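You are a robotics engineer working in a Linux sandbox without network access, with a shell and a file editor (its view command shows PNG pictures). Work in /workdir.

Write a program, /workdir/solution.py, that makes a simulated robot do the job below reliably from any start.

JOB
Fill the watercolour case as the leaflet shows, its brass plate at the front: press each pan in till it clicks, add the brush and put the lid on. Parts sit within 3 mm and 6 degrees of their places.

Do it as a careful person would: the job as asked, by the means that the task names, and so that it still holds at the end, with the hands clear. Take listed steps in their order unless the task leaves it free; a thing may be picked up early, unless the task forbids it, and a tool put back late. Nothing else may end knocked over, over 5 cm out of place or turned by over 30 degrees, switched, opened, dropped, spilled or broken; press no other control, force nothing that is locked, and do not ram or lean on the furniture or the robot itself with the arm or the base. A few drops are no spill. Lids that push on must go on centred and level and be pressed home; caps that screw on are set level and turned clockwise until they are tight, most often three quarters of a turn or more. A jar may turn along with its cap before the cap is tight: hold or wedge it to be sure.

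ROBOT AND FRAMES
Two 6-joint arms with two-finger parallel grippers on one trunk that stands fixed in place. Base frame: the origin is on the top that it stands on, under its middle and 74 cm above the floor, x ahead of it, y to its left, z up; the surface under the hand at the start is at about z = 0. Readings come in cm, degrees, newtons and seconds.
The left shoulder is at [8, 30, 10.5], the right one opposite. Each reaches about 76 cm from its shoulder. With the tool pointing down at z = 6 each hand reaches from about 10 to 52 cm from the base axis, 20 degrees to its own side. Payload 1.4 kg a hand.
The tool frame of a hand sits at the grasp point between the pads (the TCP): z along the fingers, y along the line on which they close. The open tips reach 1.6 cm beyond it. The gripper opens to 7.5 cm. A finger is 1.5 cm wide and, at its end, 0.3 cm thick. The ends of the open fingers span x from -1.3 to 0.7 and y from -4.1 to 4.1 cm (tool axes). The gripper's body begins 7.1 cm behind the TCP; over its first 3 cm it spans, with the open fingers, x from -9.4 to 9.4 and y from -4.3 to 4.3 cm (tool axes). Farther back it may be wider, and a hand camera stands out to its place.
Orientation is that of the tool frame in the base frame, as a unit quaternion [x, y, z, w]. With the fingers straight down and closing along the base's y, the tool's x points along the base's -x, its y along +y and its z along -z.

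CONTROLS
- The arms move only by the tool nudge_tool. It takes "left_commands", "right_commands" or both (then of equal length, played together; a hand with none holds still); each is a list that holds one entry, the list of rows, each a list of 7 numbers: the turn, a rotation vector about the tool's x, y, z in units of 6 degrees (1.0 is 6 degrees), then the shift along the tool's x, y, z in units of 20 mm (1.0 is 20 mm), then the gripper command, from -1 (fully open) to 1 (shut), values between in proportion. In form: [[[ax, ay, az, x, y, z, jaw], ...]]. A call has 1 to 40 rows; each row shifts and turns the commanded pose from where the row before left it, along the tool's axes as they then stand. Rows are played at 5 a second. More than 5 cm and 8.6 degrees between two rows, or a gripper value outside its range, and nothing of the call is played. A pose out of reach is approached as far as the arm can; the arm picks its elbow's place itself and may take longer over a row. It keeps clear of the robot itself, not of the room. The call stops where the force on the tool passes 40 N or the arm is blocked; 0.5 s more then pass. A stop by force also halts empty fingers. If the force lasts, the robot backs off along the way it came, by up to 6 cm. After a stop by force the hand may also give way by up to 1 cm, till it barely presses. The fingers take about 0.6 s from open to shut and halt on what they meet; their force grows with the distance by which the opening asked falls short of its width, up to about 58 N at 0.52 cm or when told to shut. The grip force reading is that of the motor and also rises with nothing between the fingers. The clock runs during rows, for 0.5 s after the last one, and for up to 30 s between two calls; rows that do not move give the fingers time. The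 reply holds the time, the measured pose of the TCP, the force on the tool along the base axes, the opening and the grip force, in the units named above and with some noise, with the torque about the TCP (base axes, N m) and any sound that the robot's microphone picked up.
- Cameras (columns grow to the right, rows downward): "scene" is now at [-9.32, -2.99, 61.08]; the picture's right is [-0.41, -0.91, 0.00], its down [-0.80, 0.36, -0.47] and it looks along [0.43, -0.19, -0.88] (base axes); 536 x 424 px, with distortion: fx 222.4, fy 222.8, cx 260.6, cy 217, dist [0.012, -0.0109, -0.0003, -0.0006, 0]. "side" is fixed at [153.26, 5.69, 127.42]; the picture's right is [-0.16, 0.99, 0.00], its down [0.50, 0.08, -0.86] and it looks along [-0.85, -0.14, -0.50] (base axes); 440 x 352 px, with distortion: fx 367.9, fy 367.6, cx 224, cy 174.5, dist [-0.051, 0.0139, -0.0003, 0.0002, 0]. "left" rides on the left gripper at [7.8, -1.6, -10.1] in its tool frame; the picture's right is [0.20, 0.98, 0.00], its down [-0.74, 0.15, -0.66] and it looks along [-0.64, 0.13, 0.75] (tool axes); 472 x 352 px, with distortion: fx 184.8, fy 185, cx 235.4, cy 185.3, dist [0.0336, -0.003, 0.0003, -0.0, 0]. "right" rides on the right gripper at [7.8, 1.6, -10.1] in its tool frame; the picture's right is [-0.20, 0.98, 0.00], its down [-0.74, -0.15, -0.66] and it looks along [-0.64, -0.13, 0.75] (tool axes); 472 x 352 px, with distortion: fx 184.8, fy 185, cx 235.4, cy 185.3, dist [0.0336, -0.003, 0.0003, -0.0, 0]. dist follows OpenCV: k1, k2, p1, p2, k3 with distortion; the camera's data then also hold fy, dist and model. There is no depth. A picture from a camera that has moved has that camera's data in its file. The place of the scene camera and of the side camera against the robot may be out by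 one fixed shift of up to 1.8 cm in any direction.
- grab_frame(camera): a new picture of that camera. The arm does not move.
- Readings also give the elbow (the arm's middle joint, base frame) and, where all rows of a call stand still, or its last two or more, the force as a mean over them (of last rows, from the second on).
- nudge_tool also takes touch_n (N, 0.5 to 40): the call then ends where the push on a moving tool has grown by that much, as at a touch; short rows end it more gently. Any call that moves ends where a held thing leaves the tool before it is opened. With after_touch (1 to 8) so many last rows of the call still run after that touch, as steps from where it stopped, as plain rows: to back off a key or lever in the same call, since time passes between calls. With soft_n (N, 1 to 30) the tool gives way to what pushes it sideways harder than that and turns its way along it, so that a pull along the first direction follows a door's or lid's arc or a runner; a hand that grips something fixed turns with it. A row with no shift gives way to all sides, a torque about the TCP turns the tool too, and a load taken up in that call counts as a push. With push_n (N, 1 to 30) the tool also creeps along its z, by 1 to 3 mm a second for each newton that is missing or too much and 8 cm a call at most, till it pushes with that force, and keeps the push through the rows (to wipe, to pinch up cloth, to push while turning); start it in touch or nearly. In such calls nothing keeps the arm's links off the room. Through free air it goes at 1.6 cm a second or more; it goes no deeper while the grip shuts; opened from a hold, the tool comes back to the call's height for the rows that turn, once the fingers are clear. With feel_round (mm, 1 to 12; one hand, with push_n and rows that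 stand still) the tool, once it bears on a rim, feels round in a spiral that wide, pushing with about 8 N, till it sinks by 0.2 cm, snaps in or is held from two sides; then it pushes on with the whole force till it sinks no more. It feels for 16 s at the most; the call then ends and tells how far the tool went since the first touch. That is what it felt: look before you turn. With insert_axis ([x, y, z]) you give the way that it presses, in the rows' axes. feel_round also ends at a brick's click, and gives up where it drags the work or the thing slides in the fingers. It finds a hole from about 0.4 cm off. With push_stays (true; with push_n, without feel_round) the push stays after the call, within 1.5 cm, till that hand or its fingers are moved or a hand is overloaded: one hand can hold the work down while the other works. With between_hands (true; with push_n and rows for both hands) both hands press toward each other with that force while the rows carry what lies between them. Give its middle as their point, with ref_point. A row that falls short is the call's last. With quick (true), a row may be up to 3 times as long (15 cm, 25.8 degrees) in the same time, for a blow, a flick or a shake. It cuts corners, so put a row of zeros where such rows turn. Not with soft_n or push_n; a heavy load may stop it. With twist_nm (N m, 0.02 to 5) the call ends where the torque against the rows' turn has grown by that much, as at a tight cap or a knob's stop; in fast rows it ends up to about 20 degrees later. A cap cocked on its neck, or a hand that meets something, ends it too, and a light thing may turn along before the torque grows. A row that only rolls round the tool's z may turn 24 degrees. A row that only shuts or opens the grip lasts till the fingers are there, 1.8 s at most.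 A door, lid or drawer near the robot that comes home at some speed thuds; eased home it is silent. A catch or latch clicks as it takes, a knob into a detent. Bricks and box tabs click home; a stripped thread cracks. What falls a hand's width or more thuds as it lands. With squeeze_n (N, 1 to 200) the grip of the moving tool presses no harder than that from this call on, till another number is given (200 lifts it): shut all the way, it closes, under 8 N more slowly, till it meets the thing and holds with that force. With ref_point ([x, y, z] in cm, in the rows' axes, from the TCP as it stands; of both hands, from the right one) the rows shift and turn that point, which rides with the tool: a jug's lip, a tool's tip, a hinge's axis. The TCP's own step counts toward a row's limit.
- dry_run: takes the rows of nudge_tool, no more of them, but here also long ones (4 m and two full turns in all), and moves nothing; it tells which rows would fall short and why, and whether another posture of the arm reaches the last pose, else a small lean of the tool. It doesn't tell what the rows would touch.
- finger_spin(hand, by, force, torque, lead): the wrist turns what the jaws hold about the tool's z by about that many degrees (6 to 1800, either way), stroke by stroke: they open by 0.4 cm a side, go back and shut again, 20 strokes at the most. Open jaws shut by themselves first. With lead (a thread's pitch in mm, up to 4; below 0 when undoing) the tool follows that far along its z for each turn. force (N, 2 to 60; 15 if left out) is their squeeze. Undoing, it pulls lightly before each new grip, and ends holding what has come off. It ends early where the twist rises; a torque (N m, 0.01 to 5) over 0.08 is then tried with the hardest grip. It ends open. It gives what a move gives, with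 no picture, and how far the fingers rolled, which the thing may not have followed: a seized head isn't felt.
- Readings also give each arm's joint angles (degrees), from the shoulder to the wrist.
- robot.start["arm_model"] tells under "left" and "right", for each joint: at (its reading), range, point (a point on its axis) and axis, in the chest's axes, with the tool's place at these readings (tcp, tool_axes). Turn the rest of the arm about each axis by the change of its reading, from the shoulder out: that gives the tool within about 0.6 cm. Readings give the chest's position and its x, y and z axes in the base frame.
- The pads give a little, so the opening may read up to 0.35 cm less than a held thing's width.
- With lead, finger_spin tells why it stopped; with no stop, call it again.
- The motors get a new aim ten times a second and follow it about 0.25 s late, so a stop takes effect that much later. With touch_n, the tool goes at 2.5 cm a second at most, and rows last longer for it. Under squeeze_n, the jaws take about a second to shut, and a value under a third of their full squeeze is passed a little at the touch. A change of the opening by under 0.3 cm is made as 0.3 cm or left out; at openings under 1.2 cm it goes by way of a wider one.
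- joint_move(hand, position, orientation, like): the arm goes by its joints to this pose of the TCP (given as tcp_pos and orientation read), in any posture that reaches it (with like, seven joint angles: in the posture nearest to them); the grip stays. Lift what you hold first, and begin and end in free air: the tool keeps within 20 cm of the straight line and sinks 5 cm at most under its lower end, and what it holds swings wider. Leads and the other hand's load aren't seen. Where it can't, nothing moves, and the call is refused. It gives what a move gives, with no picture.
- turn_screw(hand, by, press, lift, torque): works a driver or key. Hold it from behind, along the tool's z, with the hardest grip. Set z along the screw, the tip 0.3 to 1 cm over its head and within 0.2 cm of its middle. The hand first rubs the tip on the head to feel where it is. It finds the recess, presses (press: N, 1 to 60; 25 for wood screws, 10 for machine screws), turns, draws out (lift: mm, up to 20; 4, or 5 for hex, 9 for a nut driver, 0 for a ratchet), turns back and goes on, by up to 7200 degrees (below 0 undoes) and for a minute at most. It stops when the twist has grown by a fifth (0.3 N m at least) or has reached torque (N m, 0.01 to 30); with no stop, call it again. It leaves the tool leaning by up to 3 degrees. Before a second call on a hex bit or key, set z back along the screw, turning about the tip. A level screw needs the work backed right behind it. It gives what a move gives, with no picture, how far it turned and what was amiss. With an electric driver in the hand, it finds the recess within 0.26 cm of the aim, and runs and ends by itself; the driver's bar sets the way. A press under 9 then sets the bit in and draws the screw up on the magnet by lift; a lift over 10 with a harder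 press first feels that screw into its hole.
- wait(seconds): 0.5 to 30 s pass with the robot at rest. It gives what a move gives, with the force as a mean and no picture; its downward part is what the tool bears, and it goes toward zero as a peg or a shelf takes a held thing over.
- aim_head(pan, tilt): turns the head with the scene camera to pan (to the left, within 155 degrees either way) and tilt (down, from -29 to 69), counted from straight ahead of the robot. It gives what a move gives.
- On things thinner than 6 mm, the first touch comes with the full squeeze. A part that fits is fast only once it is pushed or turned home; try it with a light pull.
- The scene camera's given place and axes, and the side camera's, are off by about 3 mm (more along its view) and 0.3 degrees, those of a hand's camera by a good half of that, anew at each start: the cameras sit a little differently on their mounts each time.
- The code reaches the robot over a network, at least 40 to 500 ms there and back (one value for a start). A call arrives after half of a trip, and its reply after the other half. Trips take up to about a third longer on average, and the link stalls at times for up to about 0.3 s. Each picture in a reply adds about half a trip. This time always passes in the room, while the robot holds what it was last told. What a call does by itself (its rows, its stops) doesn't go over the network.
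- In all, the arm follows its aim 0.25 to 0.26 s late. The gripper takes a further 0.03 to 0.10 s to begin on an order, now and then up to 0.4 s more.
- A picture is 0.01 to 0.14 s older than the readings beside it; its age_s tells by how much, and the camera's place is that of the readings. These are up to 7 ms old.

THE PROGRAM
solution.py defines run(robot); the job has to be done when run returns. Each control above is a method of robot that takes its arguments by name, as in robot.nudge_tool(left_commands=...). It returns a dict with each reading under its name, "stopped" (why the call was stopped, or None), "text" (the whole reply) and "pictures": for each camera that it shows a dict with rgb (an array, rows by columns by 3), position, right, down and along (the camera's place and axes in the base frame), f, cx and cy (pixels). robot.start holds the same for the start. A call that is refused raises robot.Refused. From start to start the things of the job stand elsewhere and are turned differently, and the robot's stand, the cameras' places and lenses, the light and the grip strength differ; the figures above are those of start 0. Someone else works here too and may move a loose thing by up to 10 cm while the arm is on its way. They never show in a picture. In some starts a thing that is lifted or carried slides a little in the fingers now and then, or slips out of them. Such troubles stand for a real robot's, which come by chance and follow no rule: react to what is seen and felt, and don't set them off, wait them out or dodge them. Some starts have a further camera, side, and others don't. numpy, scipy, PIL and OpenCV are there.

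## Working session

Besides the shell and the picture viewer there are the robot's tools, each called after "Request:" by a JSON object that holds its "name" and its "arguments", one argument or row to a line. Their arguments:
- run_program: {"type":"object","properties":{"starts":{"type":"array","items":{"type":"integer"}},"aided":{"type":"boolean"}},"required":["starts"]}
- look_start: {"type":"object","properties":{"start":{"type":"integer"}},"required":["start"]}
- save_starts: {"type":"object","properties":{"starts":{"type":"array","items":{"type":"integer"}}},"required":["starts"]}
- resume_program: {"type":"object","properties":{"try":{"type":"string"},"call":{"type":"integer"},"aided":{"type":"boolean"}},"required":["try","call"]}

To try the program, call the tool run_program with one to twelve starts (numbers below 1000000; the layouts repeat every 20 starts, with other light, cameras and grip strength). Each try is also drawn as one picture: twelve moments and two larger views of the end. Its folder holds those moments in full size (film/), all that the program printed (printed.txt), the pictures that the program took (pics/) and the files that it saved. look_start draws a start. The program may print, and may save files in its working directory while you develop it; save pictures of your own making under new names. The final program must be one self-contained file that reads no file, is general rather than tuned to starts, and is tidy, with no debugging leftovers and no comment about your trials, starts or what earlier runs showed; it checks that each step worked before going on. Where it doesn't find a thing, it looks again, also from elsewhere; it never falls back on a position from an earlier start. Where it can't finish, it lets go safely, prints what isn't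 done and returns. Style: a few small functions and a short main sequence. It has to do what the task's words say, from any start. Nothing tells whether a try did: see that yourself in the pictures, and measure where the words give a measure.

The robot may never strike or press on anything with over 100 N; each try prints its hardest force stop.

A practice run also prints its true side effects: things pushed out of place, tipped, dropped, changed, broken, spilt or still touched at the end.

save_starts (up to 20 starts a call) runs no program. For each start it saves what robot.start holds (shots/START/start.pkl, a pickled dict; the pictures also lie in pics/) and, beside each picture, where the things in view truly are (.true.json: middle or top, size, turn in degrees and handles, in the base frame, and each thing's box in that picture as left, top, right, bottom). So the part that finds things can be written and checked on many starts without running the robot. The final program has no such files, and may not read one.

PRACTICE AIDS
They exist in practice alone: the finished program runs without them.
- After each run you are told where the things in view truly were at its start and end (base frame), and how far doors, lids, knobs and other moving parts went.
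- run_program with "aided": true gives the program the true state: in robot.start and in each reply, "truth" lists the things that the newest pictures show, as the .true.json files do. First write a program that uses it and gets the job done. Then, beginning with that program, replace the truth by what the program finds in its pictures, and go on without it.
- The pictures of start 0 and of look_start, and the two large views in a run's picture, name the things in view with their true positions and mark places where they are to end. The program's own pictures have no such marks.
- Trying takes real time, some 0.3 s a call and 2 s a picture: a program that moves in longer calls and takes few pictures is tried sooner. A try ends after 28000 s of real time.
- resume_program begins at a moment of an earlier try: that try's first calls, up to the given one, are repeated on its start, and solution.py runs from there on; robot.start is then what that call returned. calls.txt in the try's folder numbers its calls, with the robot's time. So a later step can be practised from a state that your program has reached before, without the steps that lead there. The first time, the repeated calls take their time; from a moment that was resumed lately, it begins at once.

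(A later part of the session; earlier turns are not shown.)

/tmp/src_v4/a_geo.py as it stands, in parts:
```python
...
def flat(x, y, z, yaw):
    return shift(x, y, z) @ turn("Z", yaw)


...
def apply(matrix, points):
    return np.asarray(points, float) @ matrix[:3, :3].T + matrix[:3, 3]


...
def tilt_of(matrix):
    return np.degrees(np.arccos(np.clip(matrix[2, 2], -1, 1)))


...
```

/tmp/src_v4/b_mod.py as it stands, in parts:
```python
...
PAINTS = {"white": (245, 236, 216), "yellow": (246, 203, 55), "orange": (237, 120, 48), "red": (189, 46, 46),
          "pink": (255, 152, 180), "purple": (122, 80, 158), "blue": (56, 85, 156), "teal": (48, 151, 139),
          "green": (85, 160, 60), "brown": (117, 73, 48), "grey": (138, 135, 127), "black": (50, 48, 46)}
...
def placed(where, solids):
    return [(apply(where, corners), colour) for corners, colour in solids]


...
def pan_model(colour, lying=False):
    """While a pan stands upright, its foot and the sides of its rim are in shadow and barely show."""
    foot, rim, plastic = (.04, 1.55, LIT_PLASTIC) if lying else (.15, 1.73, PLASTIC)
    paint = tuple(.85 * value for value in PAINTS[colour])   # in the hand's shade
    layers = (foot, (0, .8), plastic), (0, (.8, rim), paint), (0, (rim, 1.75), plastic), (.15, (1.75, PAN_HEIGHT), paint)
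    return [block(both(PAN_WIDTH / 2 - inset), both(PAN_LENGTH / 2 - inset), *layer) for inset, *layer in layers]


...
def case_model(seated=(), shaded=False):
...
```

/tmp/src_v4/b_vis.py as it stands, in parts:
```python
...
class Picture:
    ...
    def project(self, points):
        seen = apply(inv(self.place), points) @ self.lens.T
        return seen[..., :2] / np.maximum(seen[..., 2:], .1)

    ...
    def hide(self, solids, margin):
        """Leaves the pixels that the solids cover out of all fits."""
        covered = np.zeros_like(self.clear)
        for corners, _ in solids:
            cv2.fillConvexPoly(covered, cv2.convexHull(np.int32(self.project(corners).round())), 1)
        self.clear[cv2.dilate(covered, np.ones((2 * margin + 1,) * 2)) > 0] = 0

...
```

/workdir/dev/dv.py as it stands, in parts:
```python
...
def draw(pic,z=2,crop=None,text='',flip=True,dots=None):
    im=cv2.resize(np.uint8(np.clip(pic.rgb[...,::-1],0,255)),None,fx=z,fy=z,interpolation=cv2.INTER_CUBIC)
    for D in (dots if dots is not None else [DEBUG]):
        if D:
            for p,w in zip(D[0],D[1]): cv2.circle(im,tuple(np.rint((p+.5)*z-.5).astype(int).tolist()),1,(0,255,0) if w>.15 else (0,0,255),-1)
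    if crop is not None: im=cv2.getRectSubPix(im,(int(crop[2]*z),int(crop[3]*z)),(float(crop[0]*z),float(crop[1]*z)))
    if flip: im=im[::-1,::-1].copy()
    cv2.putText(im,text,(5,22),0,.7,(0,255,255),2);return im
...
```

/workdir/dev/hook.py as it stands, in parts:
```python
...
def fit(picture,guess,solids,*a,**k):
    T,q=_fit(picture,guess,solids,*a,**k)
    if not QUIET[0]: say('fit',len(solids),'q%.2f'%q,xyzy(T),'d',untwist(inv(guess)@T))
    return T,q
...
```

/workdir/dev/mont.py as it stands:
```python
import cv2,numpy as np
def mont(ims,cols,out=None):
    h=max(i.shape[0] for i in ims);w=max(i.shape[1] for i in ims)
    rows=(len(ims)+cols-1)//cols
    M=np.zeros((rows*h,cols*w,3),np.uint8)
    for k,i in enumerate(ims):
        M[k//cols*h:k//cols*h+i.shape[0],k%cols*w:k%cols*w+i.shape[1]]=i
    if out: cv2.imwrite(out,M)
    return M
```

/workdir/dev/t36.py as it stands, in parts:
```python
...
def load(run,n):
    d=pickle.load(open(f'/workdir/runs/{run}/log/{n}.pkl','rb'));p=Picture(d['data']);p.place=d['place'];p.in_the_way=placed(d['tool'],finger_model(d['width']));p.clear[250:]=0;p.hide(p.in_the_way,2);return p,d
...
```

Request:
{"name": "run_program", "arguments": {
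  "starts": [40,41,55,59,100,101,102,103],
  "aided": true
}}

```text
start 40: the program ran to its end; ended at 769 s after 515 calls; force stops 0; side effects: none; picture: runs/024_start40/film.png
truly, at the start (base frame, cm): watercolour case middle [27.8, -17.2, 1.9], turned -4.0 degrees; round watercolour brush middle [34.2, -57.7, 2.2], turned -75.0 degrees; clear case lid middle [30.9, -45.4, 2.7], turned 15.0 degrees; teal watercolour pan middle [25.8, 21.2, 1.9], turned -89.0 degrees; red watercolour pan middle [25.8, 15.2, 1.9], turned -89.0 degrees; black watercolour pan middle [25.9, 9.2, 1.9], turned -89.0 degrees; yellow watercolour pan middle [26.0, 3.2, 1.9], turned -89.0 degrees; brown watercolour pan middle [34.3, 21.3, 1.9], turned -89.0 degrees; blue watercolour pan middle [35.8, 15.6, 1.9], turned -112.0 degrees; white watercolour pan middle [34.4, 9.3, 1.9], turned -89.0 degrees; purple watercolour pan middle [34.5, 3.3, 1.9], turned -89.0 degrees; orange watercolour pan middle [42.8, 21.4, 1.9], turned -89.0 degrees; grey watercolour pan middle [42.8, 15.4, 1.9], turned -89.0 degrees; green watercolour pan middle [42.9, 9.4, 1.9], turned -89.0 degrees; pink watercolour pan middle [43.0, 3.4, 1.9], turned -89.0 degrees; paint pan board middle [34.4, 12.3, 0.5], turned -89.0 degrees
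truly, at the end (base frame, cm): watercolour case middle [26.7, -16.8, 1.9], turned -81.0 degrees; round watercolour brush middle [26.7, -16.8, 2.7], turned -171.0 degrees; clear case lid middle [26.7, -16.8, 5.0], turned 99.0 degrees; teal watercolour pan middle [22.1, -11.8, 2.2], turned -81.0 degrees; red watercolour pan middle [30.8, -18.1, 2.2], turned -81.0 degrees; black watercolour pan middle [24.5, -26.8, 2.2], turned -81.0 degrees; yellow watercolour pan middle [29.6, -10.6, 2.2], turned -81.0 degrees; brown watercolour pan middle [23.3, -19.3, 2.2], turned -81.0 degrees; blue watercolour pan middle [21.5, -8.1, 2.2], turned -81.0 degrees; white watercolour pan middle [29.0, -6.9, 2.2], turned -81.0 degrees; purple watercolour pan middle [32.0, -25.6, 2.2], turned -81.0 degrees; orange watercolour pan middle [30.2, -14.4, 2.2], turned -81.0 degrees; grey watercolour pan middle [23.9, -23.1, 2.2], turned -81.0 degrees; green watercolour pan middle [22.7, -15.6, 2.2], turned -81.0 degrees; pink watercolour pan middle [31.4, -21.9, 2.2], turned -81.0 degrees; lid rest board middle [31.6, -48.1, 1.1], turned -75.0 degrees
Mishap: the purple pan is not where it was.
Done: the pans are clicked in, the brush is in and the lid is on.

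start 41: the program ran to its end; ended at 751 s after 485 calls; force stops 0; side effects: none; picture: runs/024_start41/film.png
truly, at the start (base frame, cm): watercolour case middle [26.1, -25.3, 1.9], turned 168.0 degrees; round watercolour brush middle [25.0, -68.2, 2.2], turned -96.0 degrees; clear case lid middle [26.2, -55.6, 2.7], turned -6.0 degrees; teal watercolour pan middle [21.7, 15.9, 1.9], turned -94.0 degrees; red watercolour pan middle [21.3, 10.0, 1.9], turned -94.0 degrees; black watercolour pan middle [20.9, 4.0, 1.9], turned -94.0 degrees; yellow watercolour pan middle [22.0, -1.2, 1.9], turned -118.0 degrees; brown watercolour pan middle [31.6, 15.5, 1.9], turned 21.0 degrees; blue watercolour pan middle [29.8, 9.4, 1.9], turned -94.0 degrees; white watercolour pan middle [29.3, 3.4, 1.9], turned -94.0 degrees; purple watercolour pan middle [28.9, -2.6, 1.9], turned -94.0 degrees; orange watercolour pan middle [38.6, 14.8, 1.9], turned -94.0 degrees; grey watercolour pan middle [37.6, 7.5, 1.9], turned 96.0 degrees; green watercolour pan middle [37.8, 2.8, 1.9], turned -94.0 degrees; pink watercolour pan middle [37.4, -3.2, 1.9], turned -94.0 degrees; watercolour case leaflet middle [56.5, -24.9, 13.3], turned -89.0 degrees
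truly, at the end (base frame, cm): watercolour case middle [30.1, -23.2, 1.9], turned -90.0 degrees; round watercolour brush middle [30.1, -23.1, 2.7], turned -180.0 degrees; clear case lid middle [30.2, -23.2, 5.0], turned 90.0 degrees; teal watercolour pan middle [26.3, -17.5, 2.2], turned -90.0 degrees; red watercolour pan middle [34.0, -25.0, 2.2], turned -90.0 degrees; black watercolour pan middle [26.4, -32.7, 2.2], turned -90.0 degrees; yellow watercolour pan middle [33.9, -17.4, 2.2], turned -90.0 degrees; brown watercolour pan middle [26.4, -25.1, 2.2], turned 90.0 degrees; blue watercolour pan middle [26.3, -13.7, 2.2], turned -90.0 degrees; white watercolour pan middle [33.9, -13.6, 2.2], turned -90.0 degrees; purple watercolour pan middle [34.0, -32.6, 2.2], turned -89.0 degrees; orange watercolour pan middle [33.9, -21.2, 2.2], turned 90.0 degrees; grey watercolour pan middle [26.4, -28.9, 2.2], turned 90.0 degrees; green watercolour pan middle [26.3, -21.3, 2.2], turned -90.0 degrees; pink watercolour pan middle [34.0, -28.8, 2.2], turned -90.0 degrees; lid rest board middle [26.0, -58.4, 1.1], turned -96.0 degrees
Mishap: stopped in row 24 (right hand): the held thing left the tool; the commanded pose is now the measured one.
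Done: the pans are clicked in, the brush is in and the lid is on.

start 55: the program ran to its end; ended at 740 s after 457 calls; force stops 0; side effects: none; picture: runs/024_start55/film.png
truly, at the start (base frame, cm): watercolour case middle [30.0, -19.2, 1.9], turned -158.0 degrees; round watercolour brush middle [29.8, -58.9, 2.2], turned -105.0 degrees; clear case lid middle [33.0, -46.6, 2.7], turned -15.0 degrees; teal watercolour pan middle [25.1, 16.3, 1.9], turned -89.0 degrees; red watercolour pan middle [25.2, 10.3, 1.9], turned -89.0 degrees; black watercolour pan middle [25.4, 4.3, 1.9], turned -89.0 degrees; yellow watercolour pan middle [25.5, -1.7, 1.9], turned -89.0 degrees; brown watercolour pan middle [32.7, 18.5, 1.9], turned 155.0 degrees; blue watercolour pan middle [33.7, 10.5, 1.9], turned -89.0 degrees; white watercolour pan middle [33.9, 4.5, 1.9], turned -89.0 degrees; purple watercolour pan middle [34.0, -1.5, 1.9], turned -89.0 degrees; orange watercolour pan middle [42.1, 16.7, 1.9], turned -89.0 degrees; grey watercolour pan middle [42.2, 10.7, 1.9], turned -89.0 degrees; green watercolour pan middle [42.4, 4.7, 1.9], turned -89.0 degrees; pink watercolour pan middle [42.5, -1.3, 1.9], turned -89.0 degrees; watercolour case leaflet middle [60.7, -17.5, 13.3], turned -91.0 degrees
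truly, at the end (base frame, cm): watercolour case middle [29.0, -19.9, 1.9], turned -91.0 degrees; round watercolour brush middle [29.1, -20.0, 2.7], turned 179.0 degrees; clear case lid middle [29.2, -20.0, 5.0], turned 89.0 degrees; teal watercolour pan middle [25.4, -14.2, 2.2], turned -91.0 degrees; red watercolour pan middle [32.9, -21.9, 2.2], turned -90.0 degrees; black watercolour pan middle [25.2, -29.4, 2.2], turned -91.0 degrees; yellow watercolour pan middle [33.0, -14.3, 2.2], turned -90.0 degrees; brown watercolour pan middle [25.3, -21.8, 2.2], turned 89.0 degrees; blue watercolour pan middle [25.4, -10.4, 2.2], turned -91.0 degrees; white watercolour pan middle [33.0, -10.5, 2.2], turned -91.0 degrees; purple watercolour pan middle [32.8, -29.5, 2.2], turned -91.0 degrees; orange watercolour pan middle [32.9, -18.1, 2.2], turned -91.0 degrees; grey watercolour pan middle [25.2, -25.6, 2.2], turned -91.0 degrees; green watercolour pan middle [25.3, -18.0, 2.2], turned -91.0 degrees; pink watercolour pan middle [32.8, -25.7, 2.2], turned -91.0 degrees; lid rest board middle [32.3, -49.4, 1.1], turned -105.0 degrees
Mishap: the purple pan is not where it was.
Done: the pans are clicked in, the brush is in and the lid is on.

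start 59: the program ran to its end; ended at 955 s after 543 calls; force stops 0; side effects: none; picture: runs/024_start59/film.png
truly, at the start (base frame, cm): watercolour case middle [33.4, -20.2, 1.9], turned -79.0 degrees; round watercolour brush middle [29.2, -58.9, 2.2], turned -94.0 degrees; clear case lid middle [30.1, -46.3, 2.7], turned -4.0 degrees; teal watercolour pan middle [21.9, 20.6, 1.9], turned 71.0 degrees; red watercolour pan middle [24.6, 13.1, 1.9], turned -83.0 degrees; black watercolour pan middle [25.4, 7.1, 1.9], turned -83.0 degrees; yellow watercolour pan middle [26.1, 1.2, 1.9], turned -83.0 degrees; brown watercolour pan middle [32.4, 20.1, 1.9], turned -83.0 degrees; blue watercolour pan middle [33.1, 14.1, 1.9], turned -83.0 degrees; white watercolour pan middle [33.8, 8.2, 1.9], turned -83.0 degrees; purple watercolour pan middle [34.5, 2.2, 1.9], turned -83.0 degrees; orange watercolour pan middle [39.9, 22.1, 1.9], turned 84.0 degrees; grey watercolour pan middle [41.5, 15.1, 1.9], turned -83.0 degrees; green watercolour pan middle [42.2, 9.2, 1.9], turned -83.0 degrees; pink watercolour pan middle [43.0, 3.2, 1.9], turned -83.0 degrees; paint pan board middle [33.4, 11.1, 0.5], turned -83.0 degrees
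truly, at the end (base frame, cm): watercolour case middle [33.4, -20.2, 1.9], turned -79.0 degrees; round watercolour brush middle [33.4, -20.2, 2.7], turned -169.0 degrees; clear case lid middle [33.5, -20.1, 5.0], turned 101.0 degrees; teal watercolour pan middle [28.7, -15.3, 2.2], turned 101.0 degrees; red watercolour pan middle [37.5, -21.4, 2.2], turned -79.0 degrees; black watercolour pan middle [31.5, -30.2, 2.2], turned -79.0 degrees; yellow watercolour pan middle [36.1, -13.9, 2.2], turned -79.0 degrees; brown watercolour pan middle [30.1, -22.8, 2.2], turned -79.0 degrees; blue watercolour pan middle [28.0, -11.5, 2.2], turned -79.0 degrees; white watercolour pan middle [35.4, -10.1, 2.2], turned -80.0 degrees; purple watercolour pan middle [38.9, -28.8, 2.2], turned -79.0 degrees; orange watercolour pan middle [36.8, -17.6, 2.2], turned 100.0 degrees; grey watercolour pan middle [30.8, -26.5, 2.2], turned -79.0 degrees; green watercolour pan middle [29.4, -19.0, 2.2], turned -79.0 degrees; pink watercolour pan middle [38.2, -25.1, 2.2], turned -80.0 degrees; lid rest board middle [29.9, -49.1, 1.1], turned -94.0 degrees
Done: the pans are clicked in, the brush is in and the lid is on.

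start 100: the program ran to its end; ended at 1011 s after 594 calls; force stops 0; side effects: none; picture: runs/024_start100/film.png
truly, at the start (base frame, cm): watercolour case middle [27.8, -17.2, 1.9], turned -4.0 degrees; round watercolour brush middle [34.2, -57.7, 2.2], turned -75.0 degrees; clear case lid middle [30.9, -45.4, 2.7], turned 15.0 degrees; teal watercolour pan middle [25.8, 21.2, 1.9], turned -89.0 degrees; red watercolour pan middle [25.8, 15.2, 1.9], turned -89.0 degrees; black watercolour pan middle [25.9, 9.2, 1.9], turned -89.0 degrees; yellow watercolour pan middle [26.0, 3.2, 1.9], turned -89.0 degrees; brown watercolour pan middle [34.3, 21.3, 1.9], turned -89.0 degrees; blue watercolour pan middle [35.8, 15.6, 1.9], turned -112.0 degrees; white watercolour pan middle [34.4, 9.3, 1.9], turned -89.0 degrees; purple watercolour pan middle [34.5, 3.3, 1.9], turned -89.0 degrees; orange watercolour pan middle [42.8, 21.4, 1.9], turned -89.0 degrees; grey watercolour pan middle [42.8, 15.4, 1.9], turned -89.0 degrees; green watercolour pan middle [42.9, 9.4, 1.9], turned -89.0 degrees; pink watercolour pan middle [43.0, 3.4, 1.9], turned -89.0 degrees; paint pan board middle [34.4, 12.3, 0.5], turned -89.0 degrees
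truly, at the end (base frame, cm): watercolour case middle [28.5, -17.4, 1.9], turned -92.0 degrees; round watercolour brush middle [28.7, -17.3, 2.7], turned 178.0 degrees; clear case lid middle [28.5, -17.3, 5.0], turned 88.0 degrees; teal watercolour pan middle [25.1, -11.5, 2.2], turned -93.0 degrees; red watercolour pan middle [32.3, -19.4, 2.2], turned -92.0 degrees; black watercolour pan middle [24.4, -26.7, 2.2], turned -92.0 degrees; yellow watercolour pan middle [32.6, -11.8, 2.2], turned -92.0 degrees; brown watercolour pan middle [24.7, -19.1, 2.2], turned -92.0 degrees; blue watercolour pan middle [25.2, -7.7, 2.2], turned -93.0 degrees; white watercolour pan middle [32.8, -8.0, 2.2], turned -92.0 degrees; purple watercolour pan middle [32.0, -27.0, 2.2], turned -92.0 degrees; orange watercolour pan middle [32.5, -15.6, 2.2], turned -92.0 degrees; grey watercolour pan middle [24.6, -22.9, 2.2], turned -92.0 degrees; green watercolour pan middle [24.9, -15.3, 2.2], turned -92.0 degrees; pink watercolour pan middle [32.2, -23.2, 2.2], turned -92.0 degrees; lid rest board middle [31.6, -48.1, 1.1], turned -75.0 degrees
Mishap: the white pan did not click.
Mishap: the teal pan is not where it was.
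Done: the pans are clicked in, the brush is in and the lid is on.

start 101: the program ran to its end; ended at 938 s after 467 calls; force stops 0; side effects: none; picture: runs/024_start101/film.png
truly, at the start (base frame, cm): watercolour case middle [26.1, -25.3, 1.9], turned 168.0 degrees; round watercolour brush middle [25.0, -68.2, 2.2], turned -96.0 degrees; clear case lid middle [26.2, -55.6, 2.7], turned -6.0 degrees; teal watercolour pan middle [21.7, 15.9, 1.9], turned -94.0 degrees; red watercolour pan middle [21.3, 10.0, 1.9], turned -94.0 degrees; black watercolour pan middle [20.9, 4.0, 1.9], turned -94.0 degrees; yellow watercolour pan middle [22.0, -1.2, 1.9], turned -118.0 degrees; brown watercolour pan middle [31.6, 15.5, 1.9], turned 21.0 degrees; blue watercolour pan middle [29.8, 9.4, 1.9], turned -94.0 degrees; white watercolour pan middle [29.3, 3.4, 1.9], turned -94.0 degrees; purple watercolour pan middle [28.9, -2.6, 1.9], turned -94.0 degrees; orange watercolour pan middle [38.6, 14.8, 1.9], turned -94.0 degrees; grey watercolour pan middle [37.6, 7.5, 1.9], turned 96.0 degrees; green watercolour pan middle [37.8, 2.8, 1.9], turned -94.0 degrees; pink watercolour pan middle [37.4, -3.2, 1.9], turned -94.0 degrees; watercolour case leaflet middle [56.5, -24.9, 13.3], turned -89.0 degrees
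truly, at the end (base frame, cm): watercolour case middle [28.7, -24.3, 1.9], turned -90.0 degrees; round watercolour brush middle [28.7, -24.4, 2.7], turned -180.0 degrees; clear case lid middle [28.9, -24.4, 5.0], turned 90.0 degrees; teal watercolour pan middle [25.0, -18.6, 2.2], turned -90.0 degrees; red watercolour pan middle [32.6, -26.2, 2.2], turned -90.0 degrees; black watercolour pan middle [25.0, -33.8, 2.2], turned -90.0 degrees; yellow watercolour pan middle [32.6, -18.6, 2.2], turned -89.0 degrees; brown watercolour pan middle [25.0, -26.2, 2.2], turned 91.0 degrees; blue watercolour pan middle [25.0, -14.8, 2.2], turned -90.0 degrees; white watercolour pan middle [32.6, -14.8, 2.2], turned -90.0 degrees; purple watercolour pan middle [32.6, -33.8, 2.2], turned -90.0 degrees; orange watercolour pan middle [32.6, -22.4, 2.2], turned -90.0 degrees; grey watercolour pan middle [25.0, -30.0, 2.2], turned 90.0 degrees; green watercolour pan middle [25.0, -22.4, 2.2], turned -90.0 degrees; pink watercolour pan middle [32.6, -30.0, 2.2], turned -90.0 degrees; lid rest board middle [26.0, -58.4, 1.1], turned -96.0 degrees
Done: the pans are clicked in, the brush is in and the lid is on.

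start 102: the program ran to its end; ended at 916 s after 589 calls; force stops 0; side effects: none; picture: runs/024_start102/film.png
truly, at the start (base frame, cm): watercolour case middle [35.0, -15.5, 1.9], turned -92.0 degrees; round watercolour brush middle [32.1, -54.5, 2.2], turned -97.0 degrees; clear case lid middle [33.8, -41.9, 2.7], turned -7.0 degrees; teal watercolour pan middle [24.8, 24.2, 1.9], turned -88.0 degrees; red watercolour pan middle [25.1, 18.2, 1.9], turned -88.0 degrees; black watercolour pan middle [26.7, 12.2, 1.9], turned 154.0 degrees; yellow watercolour pan middle [27.6, 6.7, 1.9], turned 86.0 degrees; brown watercolour pan middle [33.3, 24.5, 1.9], turned -88.0 degrees; blue watercolour pan middle [33.6, 18.5, 1.9], turned -88.0 degrees; white watercolour pan middle [33.8, 12.5, 1.9], turned -88.0 degrees; purple watercolour pan middle [34.1, 6.5, 1.9], turned -88.0 degrees; orange watercolour pan middle [41.8, 24.9, 1.9], turned -88.0 degrees; grey watercolour pan middle [42.1, 18.9, 1.9], turned -88.0 degrees; green watercolour pan middle [42.3, 12.9, 1.9], turned -88.0 degrees; pink watercolour pan middle [42.6, 6.9, 1.9], turned -88.0 degrees; paint pan board middle [33.7, 15.5, 0.5], turned -88.0 degrees
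truly, at the end (base frame, cm): watercolour case middle [35.1, -15.5, 1.9], turned -92.0 degrees; round watercolour brush middle [35.1, -15.6, 2.7], turned 177.0 degrees; clear case lid middle [35.2, -15.6, 5.0], turned 88.0 degrees; teal watercolour pan middle [31.6, -9.6, 2.2], turned -92.0 degrees; red watercolour pan middle [38.9, -17.5, 2.2], turned -93.0 degrees; black watercolour pan middle [30.9, -24.8, 2.2], turned 88.0 degrees; yellow watercolour pan middle [39.2, -10.0, 2.2], turned 88.0 degrees; brown watercolour pan middle [31.3, -17.2, 2.2], turned -93.0 degrees; blue watercolour pan middle [31.7, -5.8, 2.2], turned -92.0 degrees; white watercolour pan middle [39.3, -6.2, 2.2], turned -92.0 degrees; purple watercolour pan middle [38.5, -25.1, 2.2], turned -93.0 degrees; orange watercolour pan middle [39.0, -13.8, 2.2], turned -93.0 degrees; grey watercolour pan middle [31.1, -21.0, 2.2], turned -93.0 degrees; green watercolour pan middle [31.4, -13.4, 2.2], turned -92.0 degrees; pink watercolour pan middle [38.7, -21.3, 2.2], turned -92.0 degrees; lid rest board middle [33.4, -44.7, 1.1], turned -97.0 degrees
Done: the pans are clicked in, the brush is in and the lid is on.

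start 103: the program ran to its end; ended at 733 s after 504 calls; force stops 0; side effects: none; picture: runs/024_start103/film.png
truly, at the start (base frame, cm): watercolour case middle [36.3, -19.5, 1.9], turned -99.0 degrees; round watercolour brush middle [33.4, -60.5, 2.2], turned -82.0 degrees; clear case lid middle [31.8, -48.0, 2.7], turned 8.0 degrees; teal watercolour pan middle [27.0, 17.5, 1.9], turned -90.0 degrees; red watercolour pan middle [27.0, 11.5, 1.9], turned -90.0 degrees; black watercolour pan middle [27.0, 5.5, 1.9], turned -90.0 degrees; yellow watercolour pan middle [27.0, -0.5, 1.9], turned -90.0 degrees; brown watercolour pan middle [35.5, 17.5, 1.9], turned -90.0 degrees; blue watercolour pan middle [35.5, 11.5, 1.9], turned -90.0 degrees; white watercolour pan middle [35.5, 5.5, 1.9], turned -90.0 degrees; purple watercolour pan middle [35.5, -0.5, 1.9], turned -90.0 degrees; orange watercolour pan middle [44.0, 17.5, 1.9], turned -90.0 degrees; grey watercolour pan middle [44.0, 11.5, 1.9], turned -90.0 degrees; green watercolour pan middle [44.0, 5.5, 1.9], turned -90.0 degrees; pink watercolour pan middle [42.6, -1.1, 1.9], turned -91.0 degrees; watercolour case leaflet middle [61.6, -20.8, 13.3], turned -88.0 degrees
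truly, at the end (base frame, cm): watercolour case middle [36.3, -19.5, 1.9], turned -99.0 degrees; round watercolour brush middle [36.4, -19.4, 2.7], turned 171.0 degrees; clear case lid middle [36.5, -19.6, 5.0], turned 81.0 degrees; teal watercolour pan middle [33.5, -13.3, 2.2], turned -99.0 degrees; red watercolour pan middle [39.9, -21.9, 2.2], turned -99.0 degrees; black watercolour pan middle [31.2, -28.3, 2.2], turned -99.0 degrees; yellow watercolour pan middle [41.0, -14.4, 2.2], turned -99.0 degrees; brown watercolour pan middle [32.4, -20.8, 2.2], turned -98.0 degrees; blue watercolour pan middle [34.1, -9.5, 2.2], turned -99.0 degrees; white watercolour pan middle [41.6, -10.7, 2.2], turned -99.0 degrees; purple watercolour pan middle [38.7, -29.5, 2.2], turned -99.0 degrees; orange watercolour pan middle [40.4, -18.2, 2.2], turned -99.0 degrees; grey watercolour pan middle [31.8, -24.6, 2.2], turned -98.0 degrees; green watercolour pan middle [32.9, -17.0, 2.2], turned -99.0 degrees; pink watercolour pan middle [39.3, -25.7, 2.2], turned -98.0 degrees; lid rest board middle [32.1, -50.7, 1.1], turned -82.0 degrees
Done: the pans are clicked in, the brush is in and the lid is on.
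```

```bash
cd /workdir && for r in 40 55; do echo == $r; grep -n -m1 -B12 -A3 "TROUBLE" runs/024_start$r/trace.txt | cut -c1-190; done; echo == 100;  grep -n -B12 -A2 "TROUBLE approach" runs/024_start100/trace.txt | cut -c1-190
```

```text
== 40
256-122 t184.8 right n1  p[30.33, -14.5, 3.62] F[0.3, 0.0, 0.3] g5.41 
257-123 t186.6 right n6  p[30.4, -14.43, 7.91] F[0.0, -0.5, -0.7] g5.41 
258-  # miss [0.05 0.06 0.11]
259-# truth add_pan orange w ([30.2, -14.4, 2.2], -81.0, 0) rel (array([-1.82,  3.83,  2.2 ]), 0.0, 0)
260-# > add_pan 123 purple
261-124 t191.4 right n21  p[25.6, -51.6, 10.58] F[-0.1, 2.0, -1.7] g5.41 
262-  # find_case [27.19 -16.86 0.00 | -81.5 t0.3]
263-  # > take_pan 125 purple [-0.17 0.00 2.69 | 180.0 t174.0]
264-    # > approach_pan 125 purple [-0.17 0.00 2.69 | 180.0 t174.0]
265-126 t198.7 right n24  p[34.74, 2.93, 7.87] F[2.3, 1.2, 1.3] g5.8 
266-      # look 127 right [34.99 3.08 8.02 | -89.6 t173.3] off [ 0.2   0.04 -0.39 -0.75  1.43  2.51]
267-      # fit 4 q0.00 [34.96 3.45 0.96 | 90.2 t0.1] d [-0.07  0.01  0.2   0.17  0.05  0.06]
268:      # TROUBLE approach_pan the purple pan is not where it was
269-    # TROUBLE take_pan the purple pan is not where it was
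270-  # TROUBLE add_pan the purple pan is not where it was
271-  # truth add_pan purple w ([37.6, 9.1, 1.9], -98.0, 0) rel (array([-23.88,  14.82,   1.9 ]), -17.0, 0)
== 55
236-113 t184.4 right n1  p[32.9, -17.6, 3.97] F[-1.2, -0.4, 0.0] g5.39 
237-114 t186.3 right n6  p[32.98, -17.58, 8.07] F[0.4, -0.8, -1.7] g5.39 
238-  # miss [ 0.09  0.03 -0.02]
239-# truth add_pan orange w ([32.9, -18.1, 2.2], -91.0, 0) rel (array([-1.87,  3.87,  2.2 ]), 0.0, 0)
240-# > add_pan 114 purple
241-115 t190.8 right n19  p[26.3, -52.21, 10.58] F[-1.9, 1.7, -2.2] g5.39 
242-  # find_case [28.80 -19.67 0.29 | -90.9 t0.3]
243-  # > take_pan 116 purple [-0.17 0.00 2.69 | 180.0 t174.0]
244-    # > approach_pan 116 purple [-0.17 0.00 2.69 | 180.0 t174.0]
245-117 t197.9 right n22  p[34.35, -1.04, 7.99] F[-0.6, -0.2, 1.5] g5.79 
246-      # look 118 right [34.12 -1.34 7.74 | -80.1 t173.6] off [ 0.13  1.06 -0.91  1.79  0.21 -0.55]
247-      # fit 4 q0.00 [34.01 -1.09 0.96 | 100.2 t0.1] d [-0.04  0.13  0.18  0.18  0.    0.06]
248:      # TROUBLE approach_pan the purple pan is not where it was
249-    # TROUBLE take_pan the purple pan is not where it was
250-  # TROUBLE add_pan the purple pan is not where it was
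251-  # truth add_pan purple w ([32.2, 5.3, 1.9], -93.0, 0) rel (array([-25.25,   2.76,   1.9 ]), -2.0, 0)
== 100
843-374 t631.6 left n1  p[25.89, 2.67, 3.43] F[-0.1, 0.4, 1.3] g4.0 
844-375 t633.7 left n6  p[25.83, 2.77, 7.71] F[1.0, 1.2, -1.7] g4.0 
845-    # miss [-0.08  0.12 -0.14]
846-  # truth bring_pan_near teal w ([25.8, 3.2, 1.9], -94.0, 0) rel (array([-20.49,  -3.42,   1.9 ]), -2.0, 0)
847-376 t637.1 left n13  p[39.75, 29.45, 10.89] F[1.3, 0.3, -0.4] g4.0 
848-  # find_case [29.31 -17.31 -0.35 | -91.8 t1.1]
849-  # > take_pan 377 teal [0.17 -0.00 2.69 | -0.0 t174.0]
850-    # > approach_pan 377 teal [0.17 -0.00 2.69 | -0.0 t174.0]
851-378 t644.6 right n24  p[25.8, 2.99, 7.25] F[-0.4, -0.5, 1.9] g5.8 
852-      # look 379 right [25.98 3.36 7.36 | -100.0 t173.8] off [ 0.14  0.05 -0.42 -0.63  1.19  2.86]
853-      # fit 4 q0.00 [26.17 3.55 0.90 | -100.0 t0.0] d [ 0.  0.  0. -0.  0.  0.]
854-      # fit 4 q0.24 [30.31 3.96 0.83 | 85.8 t3.1] d [ 1.3  -2.82 -4.2   0.41 -0.48 -0.07]
855:      # TROUBLE approach_pan the teal pan is not where it was
856-    # TROUBLE take_pan the teal pan is not where it was
857-  # TROUBLE add_pan the teal pan is not where it was
```

```bash
cd /workdir && awk '/> add_pan .* white/{c++} c==1' runs/024_start100/trace.txt | grep -v "miss" | cut -c1-190 | tail -62
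```

```text
      # fit 4 q0.90 [35.01 9.38 1.10 | 90.0 t0.1] d [-0.1  -0.01  0.41 -0.04  0.04  0.05]
    # < approach_pan [35.01 9.38 1.10 | 90.0 t0.0]
58 t112.0 right n4  p[34.84, 8.74, 3.68] F[3.5, 4.8, 2.2] g5.8 
59 t113.5 right n1 {'squeeze_n': 50} p[34.84, 8.71, 3.63] F[2.9, 3.2, 0.8] g4.31 
  # < take_pan [35.01 9.38 1.10 | 90.0 t0.0]
  # > fit_in 59 [-9.50 3.80 1.20 | 0.0 t0.0]
60 t115.5 right n6  p[34.85, 8.62, 7.45] F[0.4, -0.4, -1.3] g4.31 
61 t118.2 right n9  p[32.85, -8.58, 8.12] F[3.6, 2.0, 1.4] g4.31 
    # look 62 right [33.18 -8.40 8.21 | -94.4 t158.5] off [ 0.14 -0.02 -0.2  -0.97  1.16  2.8 ]
    # fit 4 q0.58 [32.99 -7.83 5.77 | -93.0 t7.8] d [ 0.01 -2.   -0.    0.19  0.01  0.16]
    # fit 18 q0.80 [29.12 -17.24 -0.04 | -92.6 t0.1] d [-0.06  0.13 -0.04 -0.14  0.08 -0.04]
63 t120.4 right n4  p[32.77, -8.38, 6.28] F[0.7, 1.3, 1.2] g4.31 
    # look 64 right [33.09 -8.23 6.39 | -94.6 t156.4] off [ 0.14 -0.01 -0.24 -0.94  1.21  2.83]
    # fit 4 q0.60 [32.90 -7.65 4.01 | -92.9 t8.1] d [-0.03 -1.96 -0.05  0.08 -0.    0.05]
    # fit 18 q0.82 [29.13 -17.25 -0.03 | -92.6 t0.1] d [-0.06 -0.02  0.04 -0.   -0.   -0.01]
65 t122.4 right n3  p[32.7, -8.25, 5.84] F[1.9, 0.8, 0.0] g4.31 
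66 t124.1 right n4  p[33.06, -8.25, 4.92] F[-0.5, -0.1, 1.9] g4.31 
67 t125.5 right n3  p[32.77, -8.25, 4.65] F[-1.6, -2.3, -1.3] g4.31 
68 t126.8 right n2  p[33.01, -8.23, 4.15] F[1.3, 0.4, 4.4] g4.31 
69 t128.2 right n3  p[33.32, -8.6, 4.06] F[-2.1, 0.9, 4.0] g4.31 
70 t129.7 right n3  p[33.09, -8.6, 3.89] F[2.6, 1.6, 3.0] g4.31 
71 t131.1 right n3  p[32.99, -8.27, 3.96] F[-3.8, -2.4, 4.5] g4.31 
72 t132.5 right n3  p[32.94, -8.2, 3.88] F[-1.6, -4.5, 16.7] g4.31 
73 t133.6 right n1  p[32.9, -8.16, 3.98] F[-0.9, -0.9, -0.7] g4.31 
  # truth fit_in white w ([32.8, -7.7, 2.5], -92.0, 7) rel (array([-9.84,  3.96,  2.5 ]), 0.0, 7)
  # < fit_in False
  # > fit_in 73 [-9.50 3.80 1.20 | 0.0 t0.0]
74 t135.6 right n6  p[32.85, -8.17, 7.74] F[-0.1, -0.1, -2.5] g4.31 
75 t137.5 right n5  p[33.11, -8.3, 7.42] F[0.5, 1.4, 1.0] g4.31 
    # look 76 right [33.46 -8.14 7.60 | -90.1 t155.2] off [ 0.15 -0.02 -0.27 -0.92  1.24  2.79]
    # fit 4 q0.61 [33.68 -7.52 5.24 | -91.5 t9.6] d [ 0.01  0.99  0.   -0.01  0.    0.01]
    # fit 18 q0.79 [29.21 -17.24 -0.00 | -92.6 t0.0] d [ 0.02 -0.02 -0.06 -0.02  0.05  0.01]
77 t139.5 right n3  p[33.15, -8.31, 6.16] F[0.3, 0.4, 1.0] g4.31 
    # look 78 right [33.48 -8.17 6.36 | -90.2 t155.5] off [ 0.15 -0.02 -0.27 -0.91  1.25  2.75]
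    # fit 4 q0.52 [33.71 -7.59 4.01 | -91.9 t8.7] d [ 0.02 -1.07  0.    0.01 -0.    0.01]
    # fit 18 q0.81 [29.13 -17.16 -0.01 | -92.4 t0.1] d [ 0.11 -0.02  0.18 -0.08 -0.08 -0.01]
79 t141.7 right n4  p[33.1, -8.29, 4.59] F[0.7, 0.8, 1.3] g4.31 
80 t143.0 right n2  p[33.05, -8.09, 4.09] F[-0.2, -0.6, 5.7] g4.31 
81 t144.6 right n4  p[32.69, -8.64, 4.03] F[2.2, 1.9, 0.7] g4.31 
82 t146.1 right n3  p[32.9, -8.69, 3.86] F[-2.0, -0.4, 1.1] g4.31 
83 t147.5 right n3  p[32.91, -8.33, 3.97] F[-3.2, -3.6, 4.0] g4.31 
84 t148.9 right n3  p[32.86, -8.29, 3.91] F[-2.0, -5.3, 15.5] g4.31 
85 t150.0 right n1  p[32.84, -8.3, 4.01] F[-0.2, -0.1, 0.1] g4.31 
  # truth fit_in white w ([32.8, -7.8, 2.5], -93.0, 6) rel (array([-9.74,  3.96,  2.5 ]), -1.0, 6)
  # < fit_in False
86 t151.2 right n1  p[32.85, -8.31, 4.0] F[1.0, 0.3, 1.1] g5.4 
87 t153.3 right n6  p[32.86, -8.21, 7.94] F[0.6, -0.6, -1.9] g5.4 
  # > press_with_fingertips 87 white
88 t154.9 right n4  p[32.98, -8.23, 7.18] F[0.2, -0.8, 1.9] g5.4 
    # look 89 right [33.27 -8.03 7.37 | -92.2 t166.5] off [ 0.15 -0.01 -0.28 -0.9   1.24  2.79]
    # fit 18 q0.75 [29.09 -17.22 -0.01 | -92.3 t0.2] d [-0.2  -0.08  0.18  0.06 -0.03 -0.  ]
90 t157.1 right n4  p[32.96, -8.47, 5.69] F[-1.8, -0.4, 0.4] g2.21 
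91 t158.4 right n2  p[32.92, -8.2, 4.84] F[2.9, 0.4, 3.5] g2.21 
92 t159.8 right n3  p[33.0, -8.34, 4.75] F[2.0, -0.4, 17.6] g2.21 
93 t161.5 right n4  p[32.88, -8.22, 4.71] F[-1.1, -1.1, 23.7] g2.21 
94 t163.3 right n5  p[32.93, -8.36, 4.45] F[-3.3, -4.2, 28.5] g2.24 
95 t164.4 right n1  p[32.97, -8.37, 4.87] F[-4.8, -3.8, 2.8] g2.21 
96 t166.2 right n5  p[33.01, -8.24, 7.76] F[-0.5, 0.0, -3.1] g2.21 
  # truth press_with_fingertips white w ([32.8, -7.9, 2.4], -93.0, 11) rel (array([-9.64,  3.97,  2.4 ]), -1.0, 11)
  # TROUBLE add_pan the white pan did not click
  # truth add_pan white w ([32.8, -7.9, 2.4], -93.0, 11) rel (array([-9.64,  3.97,  2.4 ]), -1.0, 11)
# > let_go 96
```

```bash
cd /workdir/dev && cat t79.py; cat t36.py; cat dv.py | head -40
```

```text
from t64 import *
for sh in (False,True):
    E=collections.defaultdict(list)
    for p,d,col,C,tr in items:
        T=d['tool']@d['held']
        for _ in range(2): T,q=fit(p,T,pan_model(col),(.3,8,.3,.6,.05,.4),.7,placed(C,case_model(d['seated'],sh)))
        E[col].append([*(apply(inv(C)@T,[0,0,.95])-tr),q])
    A=np.vstack(list(E.values()));print(sh,'mean',A.mean(0),'std',A.std(0)[:3],'max',abs(A).max(0)[:3],'\n   ',' '.join('%s %.2f/%.2f/q%.2f'%(c[:3],*np.mean(E[c],0)[[0,2]],np.min(E[c],0)[3]) for c in PAINTS),flush=True)
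from dv import *
def load(run,n):
    d=pickle.load(open(f'/workdir/runs/{run}/log/{n}.pkl','rb'));p=Picture(d['data']);p.place=d['place'];p.in_the_way=placed(d['tool'],finger_model(d['width']));p.clear[250:]=0;p.hide(p.in_the_way,2);return p,d
if __name__=='__main__':
  ims=[]
  for n in (23,30,37,53):
    p,d=load('015_start4',n);ims.append(draw(p,1.5,text=str(n),dots=[]))
  cv2.imwrite('/tmp/a.png',np.vstack([np.hstack(ims[:2]),np.hstack(ims[2:])]))
import sys,pickle,json,time,os
DEBUG=[]
for f in sorted(os.listdir('/workdir/src')):
    if f[0]<'x': exec(compile(open('/workdir/src/'+f).read().replace('np.mean(weight > .15)\n','np.mean(weight > .15);DEBUG[:] = pixels + expected[:, None] * across, weight, found - expected, own, across\n'),f,'exec'))
from mont import mont
np.set_printoptions(precision=2,suppress=True,linewidth=200)
def rd(r,h): return pose(r[h+'_tcp_pos'],Rotation.from_quat(r[h+'_orientation']).as_matrix())
def draw(pic,z=2,crop=None,text='',flip=True,dots=None):
    im=cv2.resize(np.uint8(np.clip(pic.rgb[...,::-1],0,255)),None,fx=z,fy=z,interpolation=cv2.INTER_CUBIC)
    for D in (dots if dots is not None else [DEBUG]):
        if D:
            for p,w in zip(D[0],D[1]): cv2.circle(im,tuple(np.rint((p+.5)*z-.5).astype(int).tolist()),1,(0,255,0) if w>.15 else (0,0,255),-1)
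    if crop is not None: im=cv2.getRectSubPix(im,(int(crop[2]*z),int(crop[3]*z)),(float(crop[0]*z),float(crop[1]*z)))
    if flip: im=im[::-1,::-1].copy()
    cv2.putText(im,text,(5,22),0,.7,(0,255,255),2);return im
def start(s): return pickle.load(open(f'/workdir/shots/{s}/start.pkl','rb'))
def truth(s):
    t={}
    for c in ('scene','left','right','side'):
        p=f'/workdir/shots/{s}/pics/000_{c}.true.json'
        if os.path.exists(p):
            for x in json.load(open(p))['things']: t[x['name']]=x
    return t
def refine(items,make,g,keys,iters=4,play=(3,3,3,2,2,2),spacing=.25,sg=.3):
    """items: [pic,pose,around]; returns refined geometry. The prior on poses stays at the first guess."""
    g=dict(g);first=[i[1] for i in items]
    for it in range(iters):
        H=np.eye(len(keys))/sg**2;b=np.zeros(len(keys));qs=[]
        for item,T0 in zip(items,first):
            pic,T,ar=item[:3];S=make(g,item);T,q=fit(pic,T0,S,play,ar,(8,3,3),spacing);item[1]=T;qs.append(q)
            if q<.3: continue
            px,w,r,own,n=DEBUG;P=edge_points(S,spacing)[0]
            from scipy.spatial import cKDTree
            idx=cKDTree(P).query(own)[1];u=pic.project(apply(T,own))
            pr=lambda T,P:((pic.project(apply(T,P))-u)*n).sum(1)
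            Jp=np.stack([pr(T@twist(e),own)*1e3 for e in np.eye(6)*1e-3],1);Jg=[]
            for k in keys:
                P2=edge_points(make({**g,k:g[k]+1e-6},item),spacing)[0]
                if len(P2)!=len(P): P2=2*P-edge_points(make({**g,k:g[k]-1e-6},item),spacing)[0]
                Jg.append(pr(T,own+(P2-P)[idx]*1e3)*1e3)
```

```bash
cd /workdir/dev && cat > t81.py <<'EOF'
from t36 import *
import re,glob,collections
def collect(pattern):
    items=[]
    for tr in sorted(glob.glob(f'/workdir/runs/{pattern}/trace.txt')):
        run=tr.split('/')[-2];s=open(tr).read()
        for m in re.finditer(r'> fit_in \d+ [^\n]*\n(.*?)truth fit_in (\w+) w',s,re.S):
            if 'INJECT' in m.group(1) or 'fit_in' in m.group(1): continue
            ns=[int(x) for x in re.findall(r'# look (\d+) right',m.group(1))]
            if len(ns)!=2: continue
            col=m.group(2);seq=[]
            for n in ns:
                p,d=load(run,n);t=d['truth'];c=t['watercolour case'];k=t[col+' watercolour pan']
                seq.append((p,d,apply(inv(flat(*c['centre'][:2],0,c['yaw'])),k['centre']),k))
            items.append((run,ns,col,seq))
    return items
if __name__=='__main__':
    items=collect('024*');E=collections.defaultdict(list)
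    for run,ns,col,seq in items:
        p,d,tr,k=seq[1];S=placed(d['case'],case_model(d['seated'],True))
        T,q=fit(p,d['tool']@d['held'],pan_model(col),(.3,8,.3,.6,.05,.4),.7,S)
        p.hide(placed(T,pan_model(col)),2);C,qc=fit(p,d['case'],case_model(d['seated']),(2,2,2,1,1,1),1.8)
        E[col].append([*(apply(inv(C)@T,[0,0,.95])-tr),q,tilt_of(inv(C)@T)-k['tilt']])
        if col=='white': print(run,ns,np.array(E[col][-1]))
    for c in PAINTS: A=np.array(E[c]);print(c.ljust(7),'mean',A.mean(0),'std',A.std(0),'max',abs(A).max(0)[:3])
EOF
python t81.py
```

```text
024_start100 [62, 64] [ 0.17 -0.15  0.18  0.6  -4.  ]
024_start100 [76, 78] [ 0.21 -0.16  0.15  0.52 -3.39]
024_start100 [111, 113] [ 0.06 -0.19  0.03  0.88 -1.15]
024_start101 [66, 68] [ 0.12 -0.11  0.03  0.87  0.1 ]
024_start102 [67, 69] [ 0.02 -0.19  0.07  0.78 -1.88]
024_start103 [53, 55] [ 0.17 -0.03  0.14  0.7   0.21]
024_start40 [61, 63] [ 0.18 -0.1   0.1   0.83 -2.64]
024_start41 [77, 79] [ 0.12  0.02  0.    0.82 -0.74]
024_start55 [63, 65] [-0.01 -0.1   0.08  0.84 -0.44]
024_start59 [50, 52] [ 0.04 -0.07  0.11  0.69 -4.22]
white   mean [ 0.11 -0.11  0.09  0.75 -1.82] std [0.07 0.07 0.05 0.11 1.58] max [0.21 0.19 0.18]
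yellow  mean [-0.   -0.1  -0.04  0.92  1.24] std [0.04 0.08 0.03 0.03 0.43] max [0.08 0.22 0.08]
orange  mean [-0.03 -0.1  -0.02  0.93  1.19] std [0.05 0.05 0.03 0.01 0.45] max [0.1  0.19 0.09]
red     mean [-0.06 -0.07 -0.1   0.94 -1.8 ] std [0.1  0.05 0.08 0.01 0.58] max [0.28 0.13 0.27]
pink    mean [-0.01 -0.12 -0.02  0.91 -1.69] std [0.12 0.06 0.11 0.02 0.77] max [0.23 0.19 0.24]
purple  mean [ 0.03 -0.11 -0.03  0.93 -1.5 ] std [0.05 0.07 0.03 0.02 0.43] max [0.12 0.2  0.07]
blue    mean [-0.06 -0.11 -0.05  0.93  1.24] std [0.07 0.05 0.06 0.02 0.42] max [0.2  0.19 0.17]
teal    mean [-0.04 -0.1   0.01  0.92  2.26] std [0.06 0.03 0.03 0.03 0.62] max [0.12 0.15 0.08]
green   mean [-0.08 -0.1  -0.06  0.9   1.71] std [0.09 0.03 0.06 0.03 0.36] max [0.25 0.17 0.14]
brown   mean [ 0.01 -0.09 -0.03  0.94 -1.33] std [0.04 0.04 0.03 0.01 0.44] max [0.06 0.15 0.07]
grey    mean [ 0.04 -0.09  0.04  0.93 -1.57] std [0.03 0.06 0.04 0.01 0.45] max [0.07 0.2  0.11]
black   mean [ 0.02 -0.08 -0.01  0.93 -1.75] std [0.04 0.08 0.02 0.01 0.3 ] max [0.06 0.19 0.05]
```

```bash
cd /workdir/dev && cat > t82.py <<'EOF'
from t81 import *
ims=[]
for run,n,col in(('024_start100',64,'white'),('024_start59',52,'white'),('024_start101',68,'white')):
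    p,d=load(run,n);S=placed(d['case'],case_model(d['seated'],True))
    T,q=fit(p,d['tool']@d['held'],pan_model(col),(.3,8,.3,.6,.05,.4),.7,S)
    c=p.project(T[:3,3]+[0,0,1]);ims.append(np.vstack([draw(p,4,(*c,110,90),dots=[]),draw(p,4,(*c,110,90))]))
cv2.imwrite('/tmp/a.png',np.hstack(ims))
EOF
python t82.py
```

```text
(no output)
```

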